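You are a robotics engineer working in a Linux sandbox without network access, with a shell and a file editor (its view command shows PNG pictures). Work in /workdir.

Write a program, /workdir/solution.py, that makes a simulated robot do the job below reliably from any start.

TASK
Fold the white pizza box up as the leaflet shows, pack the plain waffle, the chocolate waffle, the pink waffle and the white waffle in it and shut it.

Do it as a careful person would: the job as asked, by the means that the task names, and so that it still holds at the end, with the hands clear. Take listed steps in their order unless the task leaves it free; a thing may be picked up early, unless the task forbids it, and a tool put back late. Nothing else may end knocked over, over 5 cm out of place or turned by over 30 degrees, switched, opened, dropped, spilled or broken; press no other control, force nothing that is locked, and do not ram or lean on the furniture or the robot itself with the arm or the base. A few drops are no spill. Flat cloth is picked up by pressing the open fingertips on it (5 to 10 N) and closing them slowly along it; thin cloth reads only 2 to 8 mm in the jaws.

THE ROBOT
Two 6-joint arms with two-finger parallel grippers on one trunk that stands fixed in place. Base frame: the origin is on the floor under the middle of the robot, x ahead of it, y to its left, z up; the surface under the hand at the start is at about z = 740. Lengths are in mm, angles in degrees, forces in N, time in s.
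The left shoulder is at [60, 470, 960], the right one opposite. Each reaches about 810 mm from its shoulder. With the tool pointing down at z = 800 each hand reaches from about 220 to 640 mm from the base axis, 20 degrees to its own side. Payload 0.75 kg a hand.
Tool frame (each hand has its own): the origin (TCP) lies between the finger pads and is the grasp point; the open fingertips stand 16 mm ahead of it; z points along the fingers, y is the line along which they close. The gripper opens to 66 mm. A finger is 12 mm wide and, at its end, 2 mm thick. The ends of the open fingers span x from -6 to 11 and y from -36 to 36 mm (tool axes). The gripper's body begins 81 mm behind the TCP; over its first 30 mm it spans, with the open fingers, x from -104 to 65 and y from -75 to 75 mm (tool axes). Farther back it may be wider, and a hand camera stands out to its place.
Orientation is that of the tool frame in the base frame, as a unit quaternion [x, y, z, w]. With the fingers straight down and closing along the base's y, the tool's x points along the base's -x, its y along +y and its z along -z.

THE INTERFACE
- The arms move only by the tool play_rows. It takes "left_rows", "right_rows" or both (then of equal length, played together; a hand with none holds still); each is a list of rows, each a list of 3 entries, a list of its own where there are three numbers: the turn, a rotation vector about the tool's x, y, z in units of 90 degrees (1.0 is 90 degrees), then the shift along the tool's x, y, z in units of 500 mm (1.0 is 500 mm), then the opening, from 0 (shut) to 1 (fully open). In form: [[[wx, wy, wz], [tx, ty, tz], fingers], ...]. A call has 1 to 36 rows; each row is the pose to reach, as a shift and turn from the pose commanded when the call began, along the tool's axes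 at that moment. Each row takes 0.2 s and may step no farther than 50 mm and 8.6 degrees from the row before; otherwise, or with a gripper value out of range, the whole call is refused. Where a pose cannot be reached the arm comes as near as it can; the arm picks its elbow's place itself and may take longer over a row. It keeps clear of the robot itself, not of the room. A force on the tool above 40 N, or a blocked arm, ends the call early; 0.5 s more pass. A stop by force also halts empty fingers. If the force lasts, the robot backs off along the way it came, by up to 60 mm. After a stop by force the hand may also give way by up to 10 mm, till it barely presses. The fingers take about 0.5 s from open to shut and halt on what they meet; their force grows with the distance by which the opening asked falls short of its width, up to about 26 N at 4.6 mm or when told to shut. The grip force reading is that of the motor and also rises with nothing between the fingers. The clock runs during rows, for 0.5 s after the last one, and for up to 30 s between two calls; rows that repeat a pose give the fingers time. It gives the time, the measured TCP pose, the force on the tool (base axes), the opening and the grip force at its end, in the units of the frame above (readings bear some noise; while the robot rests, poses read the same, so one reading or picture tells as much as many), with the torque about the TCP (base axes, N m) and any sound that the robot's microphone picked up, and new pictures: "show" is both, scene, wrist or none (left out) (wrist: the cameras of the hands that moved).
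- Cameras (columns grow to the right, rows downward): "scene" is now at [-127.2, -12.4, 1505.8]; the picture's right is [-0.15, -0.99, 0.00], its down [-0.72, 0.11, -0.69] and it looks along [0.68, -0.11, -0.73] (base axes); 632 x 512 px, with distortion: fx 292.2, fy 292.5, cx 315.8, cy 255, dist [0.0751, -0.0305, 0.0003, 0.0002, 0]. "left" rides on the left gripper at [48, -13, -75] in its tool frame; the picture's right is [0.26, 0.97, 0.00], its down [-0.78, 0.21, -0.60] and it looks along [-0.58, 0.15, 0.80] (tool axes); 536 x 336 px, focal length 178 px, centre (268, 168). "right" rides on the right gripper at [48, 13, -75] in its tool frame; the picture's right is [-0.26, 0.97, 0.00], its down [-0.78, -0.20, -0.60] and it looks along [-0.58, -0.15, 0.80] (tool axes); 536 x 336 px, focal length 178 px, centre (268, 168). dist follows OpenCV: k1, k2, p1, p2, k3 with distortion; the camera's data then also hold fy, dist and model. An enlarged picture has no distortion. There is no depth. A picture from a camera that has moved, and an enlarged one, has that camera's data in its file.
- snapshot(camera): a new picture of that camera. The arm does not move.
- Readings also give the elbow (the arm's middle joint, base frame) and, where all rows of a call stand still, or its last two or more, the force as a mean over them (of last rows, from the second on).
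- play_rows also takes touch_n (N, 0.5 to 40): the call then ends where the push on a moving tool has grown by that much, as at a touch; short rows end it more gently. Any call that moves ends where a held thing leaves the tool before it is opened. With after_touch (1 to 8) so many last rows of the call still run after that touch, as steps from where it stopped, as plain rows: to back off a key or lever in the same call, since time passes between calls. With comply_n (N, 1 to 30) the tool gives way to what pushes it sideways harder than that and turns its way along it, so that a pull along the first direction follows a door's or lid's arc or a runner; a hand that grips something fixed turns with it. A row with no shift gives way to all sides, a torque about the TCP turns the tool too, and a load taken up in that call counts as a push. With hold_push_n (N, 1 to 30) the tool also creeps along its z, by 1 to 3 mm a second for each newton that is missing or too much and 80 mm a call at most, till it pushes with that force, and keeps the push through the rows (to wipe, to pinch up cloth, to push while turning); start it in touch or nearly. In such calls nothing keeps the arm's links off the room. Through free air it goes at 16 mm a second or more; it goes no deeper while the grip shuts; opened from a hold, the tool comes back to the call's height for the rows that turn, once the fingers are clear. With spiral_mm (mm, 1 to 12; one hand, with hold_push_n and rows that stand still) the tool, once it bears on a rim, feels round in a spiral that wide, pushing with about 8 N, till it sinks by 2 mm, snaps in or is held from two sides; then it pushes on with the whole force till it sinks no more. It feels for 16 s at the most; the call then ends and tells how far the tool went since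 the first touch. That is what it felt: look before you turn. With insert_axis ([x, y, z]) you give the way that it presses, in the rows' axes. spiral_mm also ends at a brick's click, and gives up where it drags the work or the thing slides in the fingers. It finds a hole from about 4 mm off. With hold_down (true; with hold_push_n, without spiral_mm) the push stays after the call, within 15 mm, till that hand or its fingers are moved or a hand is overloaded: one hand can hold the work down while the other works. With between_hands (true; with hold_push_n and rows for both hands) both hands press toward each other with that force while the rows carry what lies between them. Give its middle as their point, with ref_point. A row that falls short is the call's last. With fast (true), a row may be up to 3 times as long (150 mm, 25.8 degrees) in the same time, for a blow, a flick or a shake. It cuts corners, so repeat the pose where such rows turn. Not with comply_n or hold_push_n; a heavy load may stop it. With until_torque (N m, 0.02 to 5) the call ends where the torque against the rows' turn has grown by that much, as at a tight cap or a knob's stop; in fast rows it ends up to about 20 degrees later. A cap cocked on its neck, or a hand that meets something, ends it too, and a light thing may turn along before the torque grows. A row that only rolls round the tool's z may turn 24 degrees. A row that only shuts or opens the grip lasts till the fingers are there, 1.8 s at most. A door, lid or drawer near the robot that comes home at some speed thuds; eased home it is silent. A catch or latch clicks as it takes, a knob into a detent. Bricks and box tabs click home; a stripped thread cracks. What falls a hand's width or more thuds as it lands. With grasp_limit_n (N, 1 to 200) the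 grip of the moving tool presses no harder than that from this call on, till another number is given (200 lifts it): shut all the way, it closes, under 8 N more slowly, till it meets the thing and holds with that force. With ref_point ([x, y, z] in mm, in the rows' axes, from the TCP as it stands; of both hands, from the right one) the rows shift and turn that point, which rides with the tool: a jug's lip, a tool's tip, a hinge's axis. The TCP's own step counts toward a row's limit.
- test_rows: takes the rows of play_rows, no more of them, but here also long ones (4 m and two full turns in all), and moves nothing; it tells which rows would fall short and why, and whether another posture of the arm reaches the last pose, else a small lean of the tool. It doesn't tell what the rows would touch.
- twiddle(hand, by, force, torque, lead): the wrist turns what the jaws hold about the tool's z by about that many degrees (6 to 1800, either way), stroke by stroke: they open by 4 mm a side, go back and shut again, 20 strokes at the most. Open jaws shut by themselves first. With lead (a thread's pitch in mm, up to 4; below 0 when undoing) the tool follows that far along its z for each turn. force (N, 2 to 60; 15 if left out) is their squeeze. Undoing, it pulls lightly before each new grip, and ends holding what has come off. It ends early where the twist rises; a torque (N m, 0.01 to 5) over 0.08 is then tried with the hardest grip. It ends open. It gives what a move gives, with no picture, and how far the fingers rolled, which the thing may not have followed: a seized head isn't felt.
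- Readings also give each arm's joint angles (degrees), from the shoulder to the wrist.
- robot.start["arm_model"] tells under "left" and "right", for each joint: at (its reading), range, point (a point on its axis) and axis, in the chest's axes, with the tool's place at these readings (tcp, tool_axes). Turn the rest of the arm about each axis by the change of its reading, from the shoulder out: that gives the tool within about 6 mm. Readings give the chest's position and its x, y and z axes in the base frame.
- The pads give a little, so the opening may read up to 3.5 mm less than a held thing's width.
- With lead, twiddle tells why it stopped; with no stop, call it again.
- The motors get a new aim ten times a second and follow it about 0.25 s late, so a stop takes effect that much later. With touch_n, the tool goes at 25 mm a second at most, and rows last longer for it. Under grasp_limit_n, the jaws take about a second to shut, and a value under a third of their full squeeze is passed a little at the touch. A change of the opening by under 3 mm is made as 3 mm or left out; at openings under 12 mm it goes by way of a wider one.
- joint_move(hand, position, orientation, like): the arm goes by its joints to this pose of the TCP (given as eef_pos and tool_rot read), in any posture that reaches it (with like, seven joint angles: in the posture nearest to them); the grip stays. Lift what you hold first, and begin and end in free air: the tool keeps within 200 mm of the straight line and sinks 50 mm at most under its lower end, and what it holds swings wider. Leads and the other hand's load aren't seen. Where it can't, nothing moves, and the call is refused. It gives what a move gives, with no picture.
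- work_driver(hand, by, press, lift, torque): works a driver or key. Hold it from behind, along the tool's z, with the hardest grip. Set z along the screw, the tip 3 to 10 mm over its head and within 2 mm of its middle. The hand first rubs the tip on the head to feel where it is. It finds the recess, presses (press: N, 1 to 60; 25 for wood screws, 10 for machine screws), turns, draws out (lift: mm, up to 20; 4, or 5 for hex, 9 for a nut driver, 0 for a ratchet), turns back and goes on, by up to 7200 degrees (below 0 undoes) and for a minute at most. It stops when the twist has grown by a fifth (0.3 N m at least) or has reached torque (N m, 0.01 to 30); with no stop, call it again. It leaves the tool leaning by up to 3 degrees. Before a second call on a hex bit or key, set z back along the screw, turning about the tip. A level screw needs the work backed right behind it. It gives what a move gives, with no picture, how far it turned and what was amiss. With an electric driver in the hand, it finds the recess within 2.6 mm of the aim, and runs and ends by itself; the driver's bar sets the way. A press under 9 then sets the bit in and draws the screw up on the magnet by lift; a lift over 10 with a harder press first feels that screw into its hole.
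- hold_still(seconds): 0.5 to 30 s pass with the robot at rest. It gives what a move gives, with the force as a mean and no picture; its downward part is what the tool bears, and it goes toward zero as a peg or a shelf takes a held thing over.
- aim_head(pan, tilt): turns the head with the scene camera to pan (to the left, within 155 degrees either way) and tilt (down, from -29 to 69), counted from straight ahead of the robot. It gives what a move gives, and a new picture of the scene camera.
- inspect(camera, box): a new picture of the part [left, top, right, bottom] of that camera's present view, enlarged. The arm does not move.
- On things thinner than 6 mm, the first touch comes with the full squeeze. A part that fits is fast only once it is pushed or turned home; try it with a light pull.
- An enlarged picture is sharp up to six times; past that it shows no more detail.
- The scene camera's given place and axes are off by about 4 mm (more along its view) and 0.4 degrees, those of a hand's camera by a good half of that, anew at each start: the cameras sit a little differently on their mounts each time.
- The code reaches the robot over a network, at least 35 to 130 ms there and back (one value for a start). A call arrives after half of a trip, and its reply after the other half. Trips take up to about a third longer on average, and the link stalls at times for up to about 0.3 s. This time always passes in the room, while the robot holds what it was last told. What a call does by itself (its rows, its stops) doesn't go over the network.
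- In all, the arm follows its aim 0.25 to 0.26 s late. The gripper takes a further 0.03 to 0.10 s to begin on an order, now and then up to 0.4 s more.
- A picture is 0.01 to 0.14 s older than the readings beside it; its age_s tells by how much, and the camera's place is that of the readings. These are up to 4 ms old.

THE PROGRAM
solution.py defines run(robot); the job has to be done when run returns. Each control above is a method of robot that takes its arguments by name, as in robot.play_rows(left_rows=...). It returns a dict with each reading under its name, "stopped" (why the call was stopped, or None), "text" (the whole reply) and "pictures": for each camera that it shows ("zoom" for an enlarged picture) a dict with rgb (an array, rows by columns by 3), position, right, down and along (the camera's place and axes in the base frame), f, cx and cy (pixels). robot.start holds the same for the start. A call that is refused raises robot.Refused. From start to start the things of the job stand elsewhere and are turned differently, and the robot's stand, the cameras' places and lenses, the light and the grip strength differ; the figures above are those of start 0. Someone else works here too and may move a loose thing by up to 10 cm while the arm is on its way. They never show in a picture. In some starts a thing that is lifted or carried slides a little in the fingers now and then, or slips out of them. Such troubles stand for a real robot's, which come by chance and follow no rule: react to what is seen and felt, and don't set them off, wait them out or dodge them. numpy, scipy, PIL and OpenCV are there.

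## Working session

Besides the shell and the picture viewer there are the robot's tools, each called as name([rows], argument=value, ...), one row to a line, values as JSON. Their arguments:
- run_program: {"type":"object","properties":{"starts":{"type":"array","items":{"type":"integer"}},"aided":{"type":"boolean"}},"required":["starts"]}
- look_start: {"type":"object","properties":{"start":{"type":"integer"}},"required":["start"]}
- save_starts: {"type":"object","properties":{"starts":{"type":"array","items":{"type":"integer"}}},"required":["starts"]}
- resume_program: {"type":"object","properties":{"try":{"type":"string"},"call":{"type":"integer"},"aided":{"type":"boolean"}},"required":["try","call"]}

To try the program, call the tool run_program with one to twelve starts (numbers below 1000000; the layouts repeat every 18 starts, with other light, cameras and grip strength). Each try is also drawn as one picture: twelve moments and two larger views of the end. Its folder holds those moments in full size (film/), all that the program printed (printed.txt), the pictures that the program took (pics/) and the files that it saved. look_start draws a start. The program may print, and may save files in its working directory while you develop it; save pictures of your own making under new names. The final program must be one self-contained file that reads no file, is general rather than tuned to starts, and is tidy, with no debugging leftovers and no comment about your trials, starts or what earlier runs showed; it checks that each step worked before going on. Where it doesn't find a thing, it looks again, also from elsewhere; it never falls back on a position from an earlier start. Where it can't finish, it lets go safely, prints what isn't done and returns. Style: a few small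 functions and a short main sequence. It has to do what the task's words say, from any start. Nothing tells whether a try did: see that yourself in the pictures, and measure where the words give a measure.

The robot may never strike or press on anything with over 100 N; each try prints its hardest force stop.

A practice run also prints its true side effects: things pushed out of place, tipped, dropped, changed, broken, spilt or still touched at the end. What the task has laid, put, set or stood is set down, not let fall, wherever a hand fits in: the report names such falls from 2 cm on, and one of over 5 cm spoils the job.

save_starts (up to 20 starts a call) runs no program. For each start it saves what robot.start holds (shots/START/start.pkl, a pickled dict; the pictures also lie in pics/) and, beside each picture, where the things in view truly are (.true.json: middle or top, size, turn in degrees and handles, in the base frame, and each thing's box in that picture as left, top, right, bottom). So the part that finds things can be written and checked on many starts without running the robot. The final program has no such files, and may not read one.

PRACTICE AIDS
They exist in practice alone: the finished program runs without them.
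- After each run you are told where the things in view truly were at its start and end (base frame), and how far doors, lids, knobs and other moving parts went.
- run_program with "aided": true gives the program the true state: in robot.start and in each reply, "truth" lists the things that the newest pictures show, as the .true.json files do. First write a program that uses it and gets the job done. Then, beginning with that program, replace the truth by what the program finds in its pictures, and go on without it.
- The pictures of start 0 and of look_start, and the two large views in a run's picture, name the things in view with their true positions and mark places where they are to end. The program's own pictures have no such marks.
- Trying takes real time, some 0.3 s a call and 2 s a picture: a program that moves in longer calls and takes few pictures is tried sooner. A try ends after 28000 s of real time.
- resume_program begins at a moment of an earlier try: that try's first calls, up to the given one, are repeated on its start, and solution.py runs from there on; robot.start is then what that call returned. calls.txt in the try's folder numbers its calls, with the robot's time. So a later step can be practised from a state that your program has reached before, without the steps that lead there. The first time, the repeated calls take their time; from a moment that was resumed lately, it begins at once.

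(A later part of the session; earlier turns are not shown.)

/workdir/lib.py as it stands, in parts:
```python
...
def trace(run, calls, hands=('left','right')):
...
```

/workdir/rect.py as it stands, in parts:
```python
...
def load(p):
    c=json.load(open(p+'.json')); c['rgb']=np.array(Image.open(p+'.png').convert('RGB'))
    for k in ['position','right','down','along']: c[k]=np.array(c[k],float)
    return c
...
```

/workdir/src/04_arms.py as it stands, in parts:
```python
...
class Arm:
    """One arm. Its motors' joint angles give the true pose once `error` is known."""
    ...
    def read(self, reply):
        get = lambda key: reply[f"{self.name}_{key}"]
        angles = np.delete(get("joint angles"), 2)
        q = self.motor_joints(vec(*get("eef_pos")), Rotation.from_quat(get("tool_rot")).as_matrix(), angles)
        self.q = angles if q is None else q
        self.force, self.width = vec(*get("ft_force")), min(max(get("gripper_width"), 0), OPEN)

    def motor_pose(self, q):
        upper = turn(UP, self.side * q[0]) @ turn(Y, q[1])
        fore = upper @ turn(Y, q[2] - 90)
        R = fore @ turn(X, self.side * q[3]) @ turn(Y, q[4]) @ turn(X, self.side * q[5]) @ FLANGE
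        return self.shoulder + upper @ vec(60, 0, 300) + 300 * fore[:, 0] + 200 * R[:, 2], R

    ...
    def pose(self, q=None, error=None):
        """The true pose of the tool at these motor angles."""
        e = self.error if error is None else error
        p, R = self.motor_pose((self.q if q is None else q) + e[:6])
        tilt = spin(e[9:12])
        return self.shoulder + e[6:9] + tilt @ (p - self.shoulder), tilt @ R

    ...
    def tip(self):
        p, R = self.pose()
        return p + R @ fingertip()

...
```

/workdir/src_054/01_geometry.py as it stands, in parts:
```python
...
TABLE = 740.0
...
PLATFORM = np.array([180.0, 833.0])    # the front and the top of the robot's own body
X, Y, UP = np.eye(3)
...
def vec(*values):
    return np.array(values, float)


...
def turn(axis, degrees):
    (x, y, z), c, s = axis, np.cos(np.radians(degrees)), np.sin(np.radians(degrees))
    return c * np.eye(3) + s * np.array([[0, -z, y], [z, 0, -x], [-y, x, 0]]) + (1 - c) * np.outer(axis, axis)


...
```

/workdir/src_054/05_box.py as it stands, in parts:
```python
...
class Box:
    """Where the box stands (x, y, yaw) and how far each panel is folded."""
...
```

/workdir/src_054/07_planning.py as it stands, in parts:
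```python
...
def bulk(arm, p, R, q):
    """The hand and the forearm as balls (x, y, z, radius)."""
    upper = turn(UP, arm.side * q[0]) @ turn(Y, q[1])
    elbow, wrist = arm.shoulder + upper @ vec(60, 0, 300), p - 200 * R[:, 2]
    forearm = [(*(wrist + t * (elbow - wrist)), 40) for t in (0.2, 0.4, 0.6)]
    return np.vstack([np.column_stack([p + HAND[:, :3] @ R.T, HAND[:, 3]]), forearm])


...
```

```bash
cd /workdir && cat src/10*.py src/11*.py src/12*.py; cat ed.py; cat tr.sh; cat looks.py; cat dry2.py
```

```text
# ---------------------------------------------------------------- raising and shutting the lid

# steps; back wall, lid; the fingertip's distance from the lid's crease
RAISE = course_of([(0, 14, 8, 118), (2, 25, 14, 118), (6, 42, 24, 118), (9, 60, 24, 90), (13, 88, 20, 70)])
LOWER = course_of([(0, 14, 0, 118), (3, 32, 0, 118), (6, 44, 24, 118), (9, 58, 26, 85), (12, 72, 28, 60), (15, 89, 35, 62),
                   (20, 90, 65, 62)])
# steps; lid, flap; the lean of the hand; its opening
TUCK = course_of([(0, 64, 45, 35, 38), (3, 66, 76, 35, 38), (9, 69, 108, 35, 38), (12, 73, 114, 35, 37), (18, 79, 110, 35, 36),
                  (21, 80, 70, 22, 44), (24, 85, 42, 14, 49), (27, 92, 22, 10, 52)])
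AJAR = [{"back": back, "lid": lid} for back in range(0, 91, 6) for lid in range(0, 96, 8) if lid < back + 16]


def hands_at(rig, box):
    """The arm on the side of the front wall, and the arm behind the lid."""
    return rig.arms if box.way(Y)[1] < 0 else rig.arms[::-1]


def from_behind(arm, box, course):
    """The poses in which shut fingertips push the back wall and the lid through a course."""
    def poses(aside, roll):
        for back, lid, reach in course:
            c, s = polar(max(back + lid, 60))
            point = Box(box.pose, back=back, lid=lid).point((0, 277.2, -1.5), "lid") - (147.9 - reach) * box.way(vec(0, c, s))
            yield tip_at(point, turn(box.way(Y), aside) @ leaning(box.pose[2] - 90, 46, roll))
    return list(poses(*easiest(product(range(-30, 31, 10), (-90, 90)),
                               lambda *c: abs(c[0]) / 2 + awkwardness(arm, list(poses(*c))[::2]))))


def swing_up(rig, box):
    """One hand tips the tray by its front wall, so that the other gets under the lid and swings it up."""
    holder, arm = hands_at(rig, box)
    grip = lambda aside, finger: (box.point((0, -76, 40)), turn(box.way(Y), aside) @ attitude(-UP, finger * box.way(Y)))
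    p, R = grip(*easiest(product(range(-30, 31, 10), (-1, 1)), lambda *c: abs(c[0]) + awkwardness(holder, [grip(*c)])))
    path = from_behind(arm, box, RAISE)
    come_down(rig, holder, p, R, 40)
    rig.grip(holder, 0)
    if not 5 < holder.width < 12:
        raise Trouble("the front wall is not between the fingers")
    come_down(rig, arm, path[0][0] + 80 * box.way(Y), path[0][1], 0)
    edge, tilt = box.point((0, -80.5, 0)), turn(box.way(X), 17)
    rig.move(holder, (edge + tilt @ (p - edge) + 2 * UP, tilt @ R), (), pace=3)
    rig.move(arm, path[0], (), pace=12)
    rig.move(holder, (p, R, None, -4 * UP), (), pace=3)
    rig.move(arm, *path, pace=14)
    rig.move(arm, *path[:5:-1], (path[3][0] + 80 * box.way(Y),), pace=20)
    rise(rig, arm)
    rig.move(holder, (None, None, None, FREE))
    rig.grip(holder, 30)
    rise(rig, holder)


def raise_lid(rig, box):
    achieve(rig, box, "raise the back wall", lambda: box.folds["back"] > 22, lambda _: swing_up(rig, box), AJAR)


def tuck_lid(rig, box):
    """One hand lowers the lid and then backs the box, while the other tucks the flap in behind the front wall."""
    front, rear = hands_at(rig, box)

    def tucking(aside, finger):
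        for lid, flap, lean, width in TUCK:
            stage = Box(box.pose, back=88, lid=lid, flap=flap)
            R = turn(box.way(Y), aside) @ turn(box.way(X), lean) @ attitude(-UP, -finger * box.way(Y))
            push = stage.way(UP, "flap") * 0.13 * max(flap - 60, 0) * (lean == 35)
            yield stage.point((0, 302.2, -0.5), "flap") - R @ fingertip(finger, width), R, width, push
    stance = easiest(product(range(-30, 31, 10), (-1, 1)), lambda *c: abs(c[0]) + awkwardness(front, list(tucking(*c))[::3]))
    tuck = list(tucking(*stance))
    lower = from_behind(rear, box, LOWER[int(np.clip((box.folds["back"] - 18) / 6, 0, 2)):])
    come_down(rig, front, *tip_at(box.point((0, -76.5, 54.5)), tuck[0][1]), 0)
    press(rig, front, 5)
    come_down(rig, rear, lower[0][0] + 50 * box.way(Y), lower[0][1], 0, 80)
    rig.move(rear, lower[0], pace=14)
    carry(rig, {rear: [(*pose, 0, FREE) for pose in lower]}, 4)
    rig.move(front, (None, None, None, FREE), (front.aim[0] + box.way(vec(0, -40, 25)),),
             (tuck[0][0] + box.way(vec(0, -30, 15)), None, tuck[0][2]), tuck[0], pace=15)
    carry(rig, {front: tuck[:4]})
    stop, R = tip_at(box.point((0, 83, 38)), lower[-1][1])
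    rig.move(rear, (tip_at(box.point((0, 45, 95)), R)[0], None, None, FREE), (stop + box.way(vec(0, 20, 35)),),
             (stop + 14 * box.way(Y),), (stop,), (), pace=10)
    carry(rig, {front: tuck[3:], rear: [(stop, R, 0, -box.way(Y) * (push @ box.way(Y))) for *_, push in tuck[3:]]})
    rig.move(rear, (stop + 25 * box.way(Y), None, None, FREE))
    rise(rig, rear)
    rise(rig, front)


def shut(rig, box):
    achieve(rig, box, "shut the lid", lambda: box.folds["back"] > 80 and box.folds["back"] + box.folds["lid"] > 175,
            lambda _: tuck_lid(rig, box), AJAR + [{"back": 88, "lid": 92, "flap": 88}])


# ---------------------------------------------------------------- finding and packing the waffles

WAFFLE = vec(76, 52, 21)
BOARD = TABLE + 10
KINDS = ("plain", "chocolate", "pink", "white")
BERTHS = [(44, 38), (-44, 38), (44, -26), (-44, -26)]


def grid_pattern(yaw, cell):
    """A waffle's top from above: its ribs count for it and its pockets against it."""
    span = np.arange(-46, 46 + cell / 2, cell)
    u, v, _ = np.moveaxis(np.stack(np.broadcast_arrays(span[:, None], span, 0), -1) @ turn(UP, yaw), -1, 0)
    top = (np.abs(u) < 37) & (np.abs(v) < 25)
    pattern = -np.clip(3 * np.minimum(np.cos(2 * np.pi * u / 14.3), np.cos(2 * np.pi * v / 15.8)) + 0.8, -1, 1)
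    return ((pattern - pattern[top].mean()) * top).astype(np.float32)


def kind_of(colour):
    red, green, blue = colour
    if red < 0.4:
        return "chocolate"
    return "plain" if blue < 0.6 * green else "pink" if green < 0.8 * red else "white"


def waffles_in(view, middle, reach, z, cell=2.0, yaws=np.arange(0, 180, 4)):
    """The waffles whose tops lie at height z within reach of a point: (match, pose, colour), the best first."""
    xs, ys = (np.arange(c - r - 46, c + r + 46 + cell / 2, cell) for c, r in zip(middle, reach))
    rgb = view.from_above(xs, ys, z).astype(np.float32)
    light = np.log(rgb.sum(2) + 20)
    light -= cv2.GaussianBlur(light, (0, 0), 7 / cell)
    light /= np.sqrt(cv2.GaussianBlur(light ** 2, (0, 0), 7 / cell) + 0.08 ** 2)
    patterns = [grid_pattern(yaw, cell) for yaw in yaws]
    scores = np.array([cv2.matchTemplate(light, each / np.abs(each).sum(), cv2.TM_CCORR) for each in patterns])
    best, half, found = scores.max(0), len(patterns[0]) // 2, []
    while len(found) < len(KINDS) and best.max() > 0.25:
        row, column = np.unravel_index(best.argmax(), best.shape)
        k = scores[:, row, column].argmax()
        ribs = rgb[row:row + 2 * half + 1, column:column + 2 * half + 1][patterns[k] > 0.3]
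        found.append((best.max(), vec(xs[row + half], ys[column + half], yaws[k]), np.median(ribs, 0)))
        cv2.circle(best, (int(column), int(row)), int(45 / cell), 0, -1)
    return found


def find_waffles(rig):
    """The poses of the waffles, in the order of the task."""
    park(rig)
    for viewpoint in [None] + VIEWPOINTS[::-1]:
        if viewpoint:
            rig.face(*viewpoint)
        view = rig.zoom([(x, y, BOARD) for x in (220, 820) for y in (-430, 30)], 0)
        found = [each for each in waffles_in(view, (520, -200), (300, 230), BOARD + 17) if each[0] > 0.55]
        if len(found) == len(KINDS):
            break
    return [pose for _, pose, _ in sorted(found, key=lambda each: KINDS.index(kind_of(each[2] / rig.white)))]


def sight_waffle(rig, arm, pose, tops, least):
    """The waffle's pose and the height of its top as the hand's camera sees them, or None if it is not there."""
    view = rig.glance(arm)
    seen = [(*found[:2], z) for z in tops for found in waffles_in(view, pose[:2], (7, 7), z, 1.0, pose[2] + np.arange(-8, 9))[:1]]
    match, pose, z = max(seen, key=lambda each: each[0], default=(0, None, None))
    return (pose, z) if match > least else None


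def over_waffle(pose, top, hand):
    """The pose in which a hand, turned so against the waffle, has its fingertips halfway down the waffle's sides."""
    R = turn(UP, pose[2]) @ hand
    return vec(*pose[:2], top - 11) - R @ fingertip(), R


def plan_packing(arm, box, pose, berth):
    """How the hand is to be turned against the waffle, and the pose and the top that the waffle is to get."""
    card, goal = box.rims(), box.point((*berth, CARD + WAFFLE[2] + 1.5))

    def cost(hand, flip):
        pick, put = over_waffle(pose, BOARD + WAFFLE[2], hand), over_waffle(vec(*goal[:2], box.pose[2] + flip), goal[2], hand)
        outward = max(0, -put[1][:, 2] @ box.way(Y) * np.sign(berth[1]))
        return (awkwardness(arm, [pick, (pick[0] + 35 * UP, pick[1])]) + awkwardness(arm, [put], card) + 200 * abs(hand[1, 2])
                + 50 * abs(hand[0, 2]) + 300 * outward + 10 * (pick[1][1, 0] > 0))
    hands = [turn(X, tilt) @ turn(Y, lean) @ attitude(-UP, finger * Y)
             for tilt, lean, finger in product(range(-16, 17, 4), range(-20, 21, 10), (-1, 1))]
    hand, flip = easiest(product(hands, (0, 180)), cost)
    return hand, vec(*goal[:2], box.pose[2] + flip), goal[2]


def pack_one(rig, box, pose, berth):
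    """Carries a waffle to a berth in the box, with a grip too light to dent it."""
    arm = rig.right
    hand, goal, top = plan_packing(arm, box, pose, berth)
    p, R = over_waffle(pose, BOARD + WAFFLE[2], hand)
    rig.jump(arm, arm.above(p, R, 90, 0), R)
    rig.move(arm, (None, None, OPEN), (p + 35 * UP,), (), (), pace=10)
    seen = sight_waffle(rig, arm, pose, (BOARD + WAFFLE[2], TABLE + WAFFLE[2]), 0.7)
    if seen is None:
        raise Trouble("the waffle is not where it was seen")
    p, R = over_waffle(*seen, hand)
    rig.move(arm, (p + 22 * UP, R), (p + 3 * UP,), pace=6)
    rig.move(arm, (p,), (), pace=2)
    rig.grip(arm, 0, 3.5)
    rig.call("hold_still", seconds=1)
    if not 42 < arm.width < 58:
        raise Trouble("the waffle is not between the fingers")
    put, level = over_waffle(goal, top, hand)
    rig.move(arm, (p + 6 * UP,), (arm.above(p, R, put[2] + 62 - p[2], 0),), (put + 62 * UP, level), (), pace=15)
    seen = sight_waffle(rig, arm, goal, [top + 62], 0.45)
    if seen is not None:
        put[:2] -= (seen[0] - goal)[:2]
    rig.move(arm, (put + 62 * UP,), (put + 4 * UP,), pace=8)
    rig.move(arm, (put,), (), pace=2)
    rig.grip(arm, 58)
    rig.move(arm, (put + 15 * UP,), pace=5)
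    rise(rig, arm)


def pack(rig, box):
    waffles = []

    def where(pose):
        return (box.frame()[0].T @ vec(*(pose - box.pose)[:2], 0))[:2]

    def outside():
        return [pose for pose in waffles if (np.abs(where(pose)) > (85, 60)).any()]

    def packed():
        waffles[:] = find_waffles(rig)
        return len(waffles) == len(KINDS) and not outside()

    def next_one(_):
        berth = max(BERTHS, key=lambda berth: min([60] + [np.linalg.norm(where(pose) - berth) + 10 for pose in waffles]))
        for pose in outside()[:1]:
            pack_one(rig, box, pose, berth)
    achieve(rig, box, "pack all the waffles", packed, next_one, tries=10)


# ---------------------------------------------------------------- the job

def fold_tray(rig, box):
    """The sides, the four ears and the front wall."""
    hands = sorted(("left", "right"), key=lambda hand: plan_pinch(rig, box, f"{hand} side")[0]
                   + plan_sweep(rig, box, f"{hand} side")[0])
    for hand in hands:
        lift(rig, box, f"{hand} side")
        fold_in(rig, box, f"{hand} side")
    for hand, end in product(hands[::-1], ("front", "back")):
        fold_in(rig, box, f"{hand} {end} ear")
    lock_front(rig, box)


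def fold_lid(rig, box):
    """The back wall with the lid, then the wings and the flap, whose creases are broken while the lid still lies flat."""
    far, near = ("right wing", "left wing") if lid_is_left(box) else ("left wing", "right wing")
    for name in near, far, "flap":
        lift(rig, box, name)
    raise_lid(rig, box)
    for name in near, far, "flap":
        fold_in(rig, box, name)


def turn_to_waffles(rig, box):
    """Stands the box beside the waffles with its lid away from them."""
    if not lid_is_left(box):
        for goal in vec(345, 110, 270), vec(345, 70, 0):
            bring(rig, box, goal)
    bring(rig, box, vec(PACKING[0], max(PACKING[1], rig.clear + 95), 0))


def run(robot):
    rig, undone = Rig(robot), ["folding the tray", "folding the lid", "packing the waffles", "shutting the box"]
    try:
        box = set_up(rig)
        rig.clear = max([pose[1] + 68 for pose in find_waffles(rig) if pose[0] < 570], default=-np.inf)
        fold_tray(rig, box)
        undone.pop(0)
        fold_lid(rig, box)
        undone.pop(0)
        turn_to_waffles(rig, box)
        pack(rig, box)
        undone.pop(0)
        shut(rig, box)
    except Trouble as trouble:
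        let_go(rig)
        print(f"Stopped: {trouble}. Not done: {', '.join(undone)}.")
def sub(f, a, b):
    f = '/workdir/src/' + next(x for x in sorted(__import__('os').listdir('/workdir/src')) if x.startswith(f)) if f[0].isdigit() else f
    s = open(f).read(); assert s.count(a) == 1, (f, s.count(a), a); open(f, 'w').write(s.replace(a, b))
def fn(f, name, text):
    """replace a top-level function"""
    import re
    f = '/workdir/src/' + next(x for x in sorted(__import__('os').listdir('/workdir/src')) if x.startswith(f))
    s = open(f).read(); a = s.index(f'\ndef {name}(') + 1
    m = re.search(r'\n\n\n(?=\S)', s[a:]); b = a + m.start() + 1 if m else len(s)
    open(f, 'w').write(s[:a] + text.strip('\n') + '\n' + s[b:])
#!/bin/bash
grep -v "^      #" /workdir/runs/$1/trace.txt | cut -c1-${2:-190}
"""Offline replay of sightings: python3 looks.py run..."""
import sys, pickle, re, json, glob, time, numpy as np
from PIL import Image
exec(''.join(open(f).read() for f in sorted(glob.glob('/workdir/src/*.py'))))
np.set_printoptions(precision=1, suppress=True, linewidth=200)
short = lambda k: ''.join(w[0] for w in k.split()) if ' ' in k else k
LONG = {short(k): k for k in PANELS}
def folded(f): return ' '.join(f"{short(k)}={v:.0f}" for k, v in f.items() if abs(v) > 1.5)
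def picture(f):
    j = json.load(open(f[:-3] + 'json')); j['rgb'] = np.array(Image.open(f).convert('RGB')); return j
def dataset(run):
    d = f'/workdir/runs/{run}/'; S = pickle.load(open(sorted(glob.glob(d + 'st*.pkl'))[0], 'rb'))
    NUM = pickle.load(open(d + 'num.pkl', 'rb')); zooms = dict(zip([n[0] for n in NUM if n[1] == 'inspect'], sorted(glob.glob(d + 'pics/*_zoom.png'), key=lambda f: int(f.split('/')[-1][:-9]))))
    scenes = dict(zip([n[0] for n in NUM if n[1] == 'aim_head'], sorted(glob.glob(d + 'pics/*_scene.png'))[1:]))
    goal, out, skip = '', [], False
    for l in open(d + 'trace.txt'):
        m = re.match(r'STAGE \S+ call \d+ t=\d+ (.*)', l)
        if m: goal, skip = m.group(1), False
        m = re.match(r'  LOOK #(\d+) (wide )?(\S+) \[(.*?)\] (.*)\| off (.*)', l)
        if m and not skip:
            k = int(m.group(1)); axes = View(picture(scenes[max(c for c in scenes if c < k)])).axes
            view = View(picture(zooms[k])).nudged((S['rig']['head_error'] @ axes.T).ravel())
            folds = {LONG[a]: float(b) for a, b in (x.split('=') for x in m.group(5).split())}
            out.append(dict(call=k, goal=goal, view=view, old=Box(vec(*map(float, m.group(4).split())), **folds), share=float(m.group(3)), off=m.group(6), file=zooms[k])); skip = bool(goal)
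    return out
def overlay(view, box, name):
    im = np.ascontiguousarray(cv2.resize(view.rgb, None, fx=2, fy=2)); _, _, at, across = outline(view, box)
    for p, c in zip(at, contrast(view, at, across, 2)): cv2.circle(im, (int(2 * p[0] + .5), int(2 * p[1] + .5)), 1, (0, 255, 0) if c > .5 else (255, 0, 0), -1)
    Image.fromarray(im).save(name)
def guesses_for(goal):
    m = re.match(r'get the (.*) off', goal)
    if m: return [{m.group(1): a} for a in range(0, 40, 4)]
    m = re.match(r'fold the (.*)', goal)
    if m: return [{m.group(1): a} for a in range(-20 * ("ear" in goal), 120, 4)]
    return [LOCKED] + LOOSE if 'front wall' in goal else AJAR if 'back wall' in goal else AJAR + [{"back": 88, "lid": 92, "flap": 88}] if 'shut' in goal else ()
class Fake:
    def __init__(s, v): s.v = v
    def zoom(s, *a): return s.v
def replay(run, first=0, quiet=False):
    rng = np.random.default_rng(0); box = None; out = []
    for d in dataset(run)[first:]:
        t = time.process_time(); prior = Box(d['old'].pose + rng.uniform(-1, 1, 3) * (6, 6, 2), **(box or d['old']).folds)
        box, share = sighting(Fake(d['view']), prior, guesses_for(d['goal']), 16, 6); out.append((d, box))
        diff = {k: v for k, v in box.folds.items() if abs(v - d['old'].folds[k]) > 4}
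        if diff or share < .7 or not quiet: print(d['call'], d['goal'][:22], f"{d['share']:.2f}->{share:.2f}", box.pose - d['old'].pose, ' '.join(f"{short(k)}:{d['old'].folds[k]:.0f}>{v:.0f}" for k, v in diff.items()), d['off'].split(']')[-1], f'{time.process_time() - t:.1f}s')
    return out
if __name__ == '__main__' and sys.argv[0].endswith('looks.py'):
    for run in sys.argv[1:]: print('==', run); replay(run, quiet=True)
# planning dry run of src/: python3 dry2.py layout...
import pickle,sys,os,time,glob,json
G={'__name__':'x'}; exec(''.join(open(f).read() for f in sorted(glob.glob('/workdir/src/*.py'))),G); globals().update({k:v for k,v in G.items() if k!='__name__'})
np.set_printoptions(precision=0,suppress=True,linewidth=200)
def land(arm,step):
    q=arm.joints(*step[:2],arm.q)
    if q is None: raise Trouble(f'dry: {arm.name} cannot reach {step[0].round()}')
    arm.q,arm.aim,arm.width,arm.force=q,step,(step[2] if step[2] else 8),-np.array(step[3])+[0,0,4]
def jump(self,arm,p,R):
    if arm.joints(p,R) is None: raise Trouble(f'dry jump: {arm.name} cannot reach {p.round()}')
    arm.q=arm.joints(p,R); land(arm,(p,R,arm.aim[2],FREE))
    if arm.q[4]<8: print('!!jump',arm.q.round(),end=' ')
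def play(self,paths,**k):
    for arm,path in paths.items():
        for s in path:
            q=arm.q; land(arm,s)
            if abs(arm.q-q).max()>30 or arm.q[4]<8: print('!!wrist',sys._getframe(2).f_code.co_name,arm.name,s[0].round(),arm.q.round(),end=' '); break
def grip(self,arm,w,force=200): arm.width=w or (8 if force==200 else 48 if force<5 else 55); arm.aim=(*arm.aim[:2],w,arm.aim[3]); self.clicks+=2*(w==11)
Rig.jump,Rig.play,Rig.grip=jump,play,grip
Rig.call=lambda s,*a,**k:{}
G['look']=lambda rig,*a,**k:park(rig)
def feas(o):
    print(f"{round(min(o[0],999))}{''.join(c.name[0].upper() for c in o[1:] if isinstance(c,Arm))}",end=' ',flush=True); return feasible(o)
G['feasible']=feas
def after(name,result):
    f=G[name]
    def w(rig,box,*a):
        print(f"| {name[:3]} {''.join(w[0] for w in a[0].split()) if a and isinstance(a[0],str) else a[0] if name=='tow' else ''}",end=' '); r=f(rig,box,*a); result(box,*a); return r
    G[name]=w
after('pinch_up',lambda b,n,l:b.folds.update({n:20})); after('sweep',lambda b,n:b.folds.update({n:71 if n=='flap' else 100 if 'wing' in n else 88}))
after('tow',lambda *a:0); after('roll_over',lambda *a:0); after('click_tabs',lambda b,a:b.folds.update(LOCKED)); after('swing_up',lambda b:b.folds.update(back=33)); after('tuck_lid',lambda b:b.folds.update(back=88,lid=92))
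def put(b,pose,berth): pose[:2]=b.point((*berth,0))[:2]
after('pack_one',put)
G['sight_waffle']=lambda rig,arm,pose,tops,least:(pose.copy(),tops[0]); G['find_waffles']=lambda rig:W
def lg(rig): print('TROUBLE',sys.exc_info()[1]); raise SystemExit
G['let_go']=lg
def layout(i):
    T={t['name']:t for c in ('scene','left','right') for t in json.load(open(f'/workdir/shots/{i}/pics/000_{c}.true.json'))['things']}
    b=T['white pizza box']; return vec(*b['centre'][:2],b['yaw']%360),[vec(*T[k+' waffle']['centre'][:2],T[k+' waffle']['yaw']%180) for k in KINDS]
class Rb: start=pickle.load(open('/workdir/shots/16/start.pkl','rb'))
if __name__=='__main__':
  for i in sys.argv[1:]:
    pose,W=layout(i); G['set_up']=lambda rig:Box(pose); t=time.time(); print('LAYOUT',i,pose)
    try: G['run'](Rb())
    except SystemExit: pass
    print('\n',round(time.time()-t),'s')
```

```bash
cd /workdir && cat > q.py <<'E'
import pickle,glob,sys,numpy as np
exec(''.join(open(f).read() for f in sorted(glob.glob('/workdir/src/*.py'))))
np.set_printoptions(precision=1,suppress=True,linewidth=200)
start=pickle.load(open('/workdir/shots/16/start.pkl','rb'))
def states(run):
    return sorted((pickle.load(open(f,'rb')) for f in glob.glob(f'/workdir/runs/{run}/st*.pkl')),key=lambda s:s['calls'])
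def calls(run):
    S=states(run); A={n:Arm(n,start) for n in ('left','right')}
    for k,c,who,arms,r in pickle.load(open(f'/workdir/runs/{run}/num.pkl','rb')):
        for n,a in A.items(): a.q,a.error,a.aim,a.told=arms[n]
        s=[s for s in S if s['calls']<k]
        yield k,c,who,A,r,(Box(s[-1]['pose'],**s[-1]['folds']) if s else None)
def local(b,p): return turn(UP,b.pose[2]).T@(p-vec(*b.pose[:2],TABLE))
E
python3 - <<'E'
from q import *
for run in ('055_start0','055_start3','055_start13'):
    n=0
    for k,c,who,A,r,b in calls(run):
        if who and who[0]=='click_tabs' and n<4:
            n+=1
            if n in (1,3,4): print(run,k,*[f"{a.name[0]} tip{local(b,a.tip())} x{turn(UP,b.pose[2]).T@a.pose()[1][:,0]} z{turn(UP,b.pose[2]).T@a.pose()[1][:,2]} F{turn(UP,b.pose[2]).T@np.array(r[a.name+'_ft_force'])}" for a in A.values()],r.get('heard'))
E
for r in 1 7 4; do grep -B3 -m2 REFUSED runs/055_start$r/trace.txt | cut -c1-220; done
```

```text
055_start0 422 l tip[  0.2 -74.1  17.9] x[ 1. -0. -0.] z[-0. -0. -1.] F[-0.8  1.2 -4.4] r tip[ 49.4 158.7 136.5] x[-0.  -0.8  0.5] z[-0.2 -0.5 -0.8] F[-3.8 -5.2 -1.7] None
055_start0 427 l tip[  0.  -72.1  19.8] x[ 1.  0. -0.] z[-0.  0. -1.] F[-0.8  4.3 -6.2] r tip[ 92.8 -78.7  54.9] x[-0.   0.7 -0.7] z[-0.3 -0.7 -0.7] F[ 0.5 -1.7 17. ] None
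055_start0 428 l tip[ -0.1 -72.1  19.8] x[ 1.  0. -0.] z[-0.  0. -1.] F[-1.5  2.9 -6.8] r tip[ 92.7 -78.8  54.5] x[-0.   0.7 -0.7] z[-0.3 -0.7 -0.7] F[-2.1 -8.8 27.2] None
055_start3 346 l tip[  1.6 -75.5  11.6] x[ 1. -0. -0.] z[-0.  0. -1.] F[-4.2  3.1 -3.9] r tip[ 52.3 178.  136.1] x[ 0.9  0.  -0.4] z[-0.3 -0.3 -0.9] F[-3.3 -5.9 -1.7] None
055_start3 351 l tip[  0.6 -77.5  12.5] x[ 1. -0. -0.] z[-0. -0. -1.] F[-3.7  2.3 -5.8] r tip[ 85.5 -73.2  53. ] x[ 0.   0.7 -0.7] z[-0.3 -0.7 -0.7] F[-1.6 -3.7 18.7] None
055_start3 352 l tip[  0.4 -78.   12.5] x[ 1.  0. -0.] z[-0. -0. -1.] F[-4.6  2.1 -6.6] r tip[ 85.5 -73.2  52.8] x[-0.   0.7 -0.7] z[-0.3 -0.7 -0.7] F[ 0.4  3.  29.3] None
055_start13 401 l tip[  2.2 -75.8  11.1] x[ 1. -0.  0.] z[ 0. -0. -1.] F[-3.9  2.8 -0.4] r tip[ 50.2 158.5 136.2] x[ 0.  -0.8  0.5] z[-0.2 -0.5 -0.8] F[-4.7 -5.1 -1.5] None
055_start13 406 l tip[  1.  -78.1  12.2] x[ 1. -0. -0.] z[-0. -0. -1.] F[-4.9  1.8 -0.3] r tip[ 84.  -72.3  53.4] x[ 0.   0.7 -0.7] z[-0.3 -0.7 -0.7] F[ 0.4  2.9 18.2] None
055_start13 407 l tip[  1.  -78.5  12.1] x[ 1. -0. -0.] z[-0. -0. -1.] F[-3.9  3.2  0.2] r tip[ 82.2 -66.3  40.2] x[ 0.   0.7 -0.7] z[-0.3 -0.6 -0.7] F[-1.9 -2.2 20.8] None
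```

```bash
cd /workdir && for r in 1 7 4; do grep -B3 -m1 "robot's body" runs/055_start$r/trace.txt | cut -c1-260; done
python3 - <<'E'
from q import *
for run in ('055_start1','055_start7','055_start4'):
    bad=[int(l.split('#')[1].split()[0]) for l in open(f'runs/{run}/trace.txt') if "robot's body" in l and '#' in l][:2]
    prev=None
    for k,c,who,A,r,b in calls(run):
        if k in bad:
            for a in A.values():
                if a.pose()[0][2]<950:
                    g=lambda p,R:(np.linalg.norm(np.maximum(bulk(a,p,R,a.q)[:,[0,2]]-PLATFORM,0),axis=1)-bulk(a,p,R,a.q)[:,3])
                    print(run,k,who,a.name,a.pose()[0],'z',a.pose()[1][:,2].round(2)*10,'x',a.pose()[1][:,0]*10,'w',a.width,'\n  true',g(*a.pose())[:9],'\n  read',g(*a.motor_pose(a.q))[:9],'\n  told',g(*a.told)[:9])
E
```

```text
    cost easiest tow 3 ['left', 'left side', 0, 0, -1]
      #131 241s joint come_down<tow L tip[213.3  78.7 885.8] F[-1.  5. -0.] w65.9 
      #132 244s play_ come_down<tow L tip[229.6  18.1 794.4] F[ 0. -0.  3.] w56.0 
   TEXT #132 ['come_down', 'tow'] left hand out of reach, approached as far as the arm can: row 11 (row 11: the arm would meet the robot's body; short by 13.0 mm and 0.0 degrees)
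    cost easiest tow 3 ['left', 'left side', 0, 0, -1]
      #177 352s joint come_down<tow L tip[214.1  78.5 886.2] F[-1.  4. -0.] w0.0 
      #178 355s play_ come_down<tow L tip[226.1  24.6 794.8] F[-0.  1. -4.] w56.1 
   STOP #178 ['come_down', 'tow'] stopped in row 11 (left hand): the arm was blocked (arm near the robot's body); the commanded pose is now the 
      #63 98s play_ press<pinch_up L tip[273.7 210.2 736.7] F[-1. -1. 11.] w65.6 
      #64 99s play_ press<pinch_up L tip[273.6 210.3 736.6] F[ 2. -4. 18.] w65.9 
      #65 100s play_ press<pinch_up L tip[273.5 210.5 736.6] F[ 3. -4. 18.] w65.9 
   TEXT #65 ['press', 'pinch_up'] left hand out of reach, approached as far as the arm can: row 1 (row 1: the arm would meet the robot's body; short by 4.0 mm and 1.0 degrees)
055_start1 132 ['come_down', 'tow'] left [229.8  15.6 809.2] z [  0.   0. -10.] x [-0.8 10.   0. ] w 66.0 
  true [ 30.8 101.3  49.2  57.3  59.9  60.6  87.2  95.7 141.1] 
  read [ 29.   99.4  45.8  54.4  54.1  59.8  83.   92.6 137.9] 
  told [104.1 167.4 143.3 142.4 141.7 145.6 174.7 184.5 231.9]
055_start1 140 ['come_down', 'tow'] left [228.   16.8 813.4] z [  0.  -0. -10.] x [-0.8 10.  -0. ] w 66.0 
  true [ 31.5 102.2  53.2  59.8  62.4  62.8  90.3  98.8 144.5] 
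  read [ 29.7 100.4  49.9  57.1  56.7  62.1  86.2  95.8 141.4] 
  told [104.1 167.4 143.3 142.4 141.7 145.6 174.7 184.5 231.9]
055_start7 178 ['come_down', 'tow'] left [226.3  21.8 809.5] z [ -0.1   0.2 -10. ] x [-0.2 10.   0.2] w 66.0 
  true [ 28.3  99.   49.8  56.1  55.3  61.3  85.3  95.  140.8] 
  read [ 28.3  99.   49.9  56.2  56.9  60.4  86.1  95.2 141. ] 
  told [106.8 169.8 146.2 145.1 147.6 146.3 178.7 187.2 234.5]
055_start7 187 ['come_down', 'tow'] left [225.6  17.6 812.6] z [ -0.  -0. -10.] x [-0.2 10.  -0. ] w 66.0 
  true [ 29.3 100.2  52.7  58.2  58.8  62.4  88.4  97.5 143.4] 
  read [ 29.5 100.3  52.8  58.5  60.6  61.6  89.3  97.8 143.7] 
  told [106.9 169.9 146.2 145.1 147.6 146.4 178.8 187.2 234.5]
055_start4 65 ['press', 'pinch_up'] left [273.4 214.1 751.2] z [  0.3  -0.7 -10. ] x [-1.2 -9.9  0.7] w 66.0 
  true [ 63.9  17.2 119.3  55.3  66.   64.3  68.5  72.  104.8] 
  read [ 52.3  10.3 108.5  46.4  59.5  52.2  64.1  67.8 104.2] 
  told [ 47.1   3.5 103.3  40.3  53.3  47.   57.3  60.8  97.1]
055_start4 68 ['let_go', 'let_go'] left [273.4 214.1 751.2] z [  0.3  -0.7 -10. ] x [-1.2 -9.9  0.7] w 66.0 
  true [ 63.9  17.2 119.3  55.3  66.   64.3  68.5  72.  104.8] 
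  read [ 52.3  10.3 108.5  46.4  59.5  52.2  64.1  67.8 104.2] 
  told [ 53.4  13.2 110.2  48.6  61.1  54.4  66.9  71.  107.6]
```

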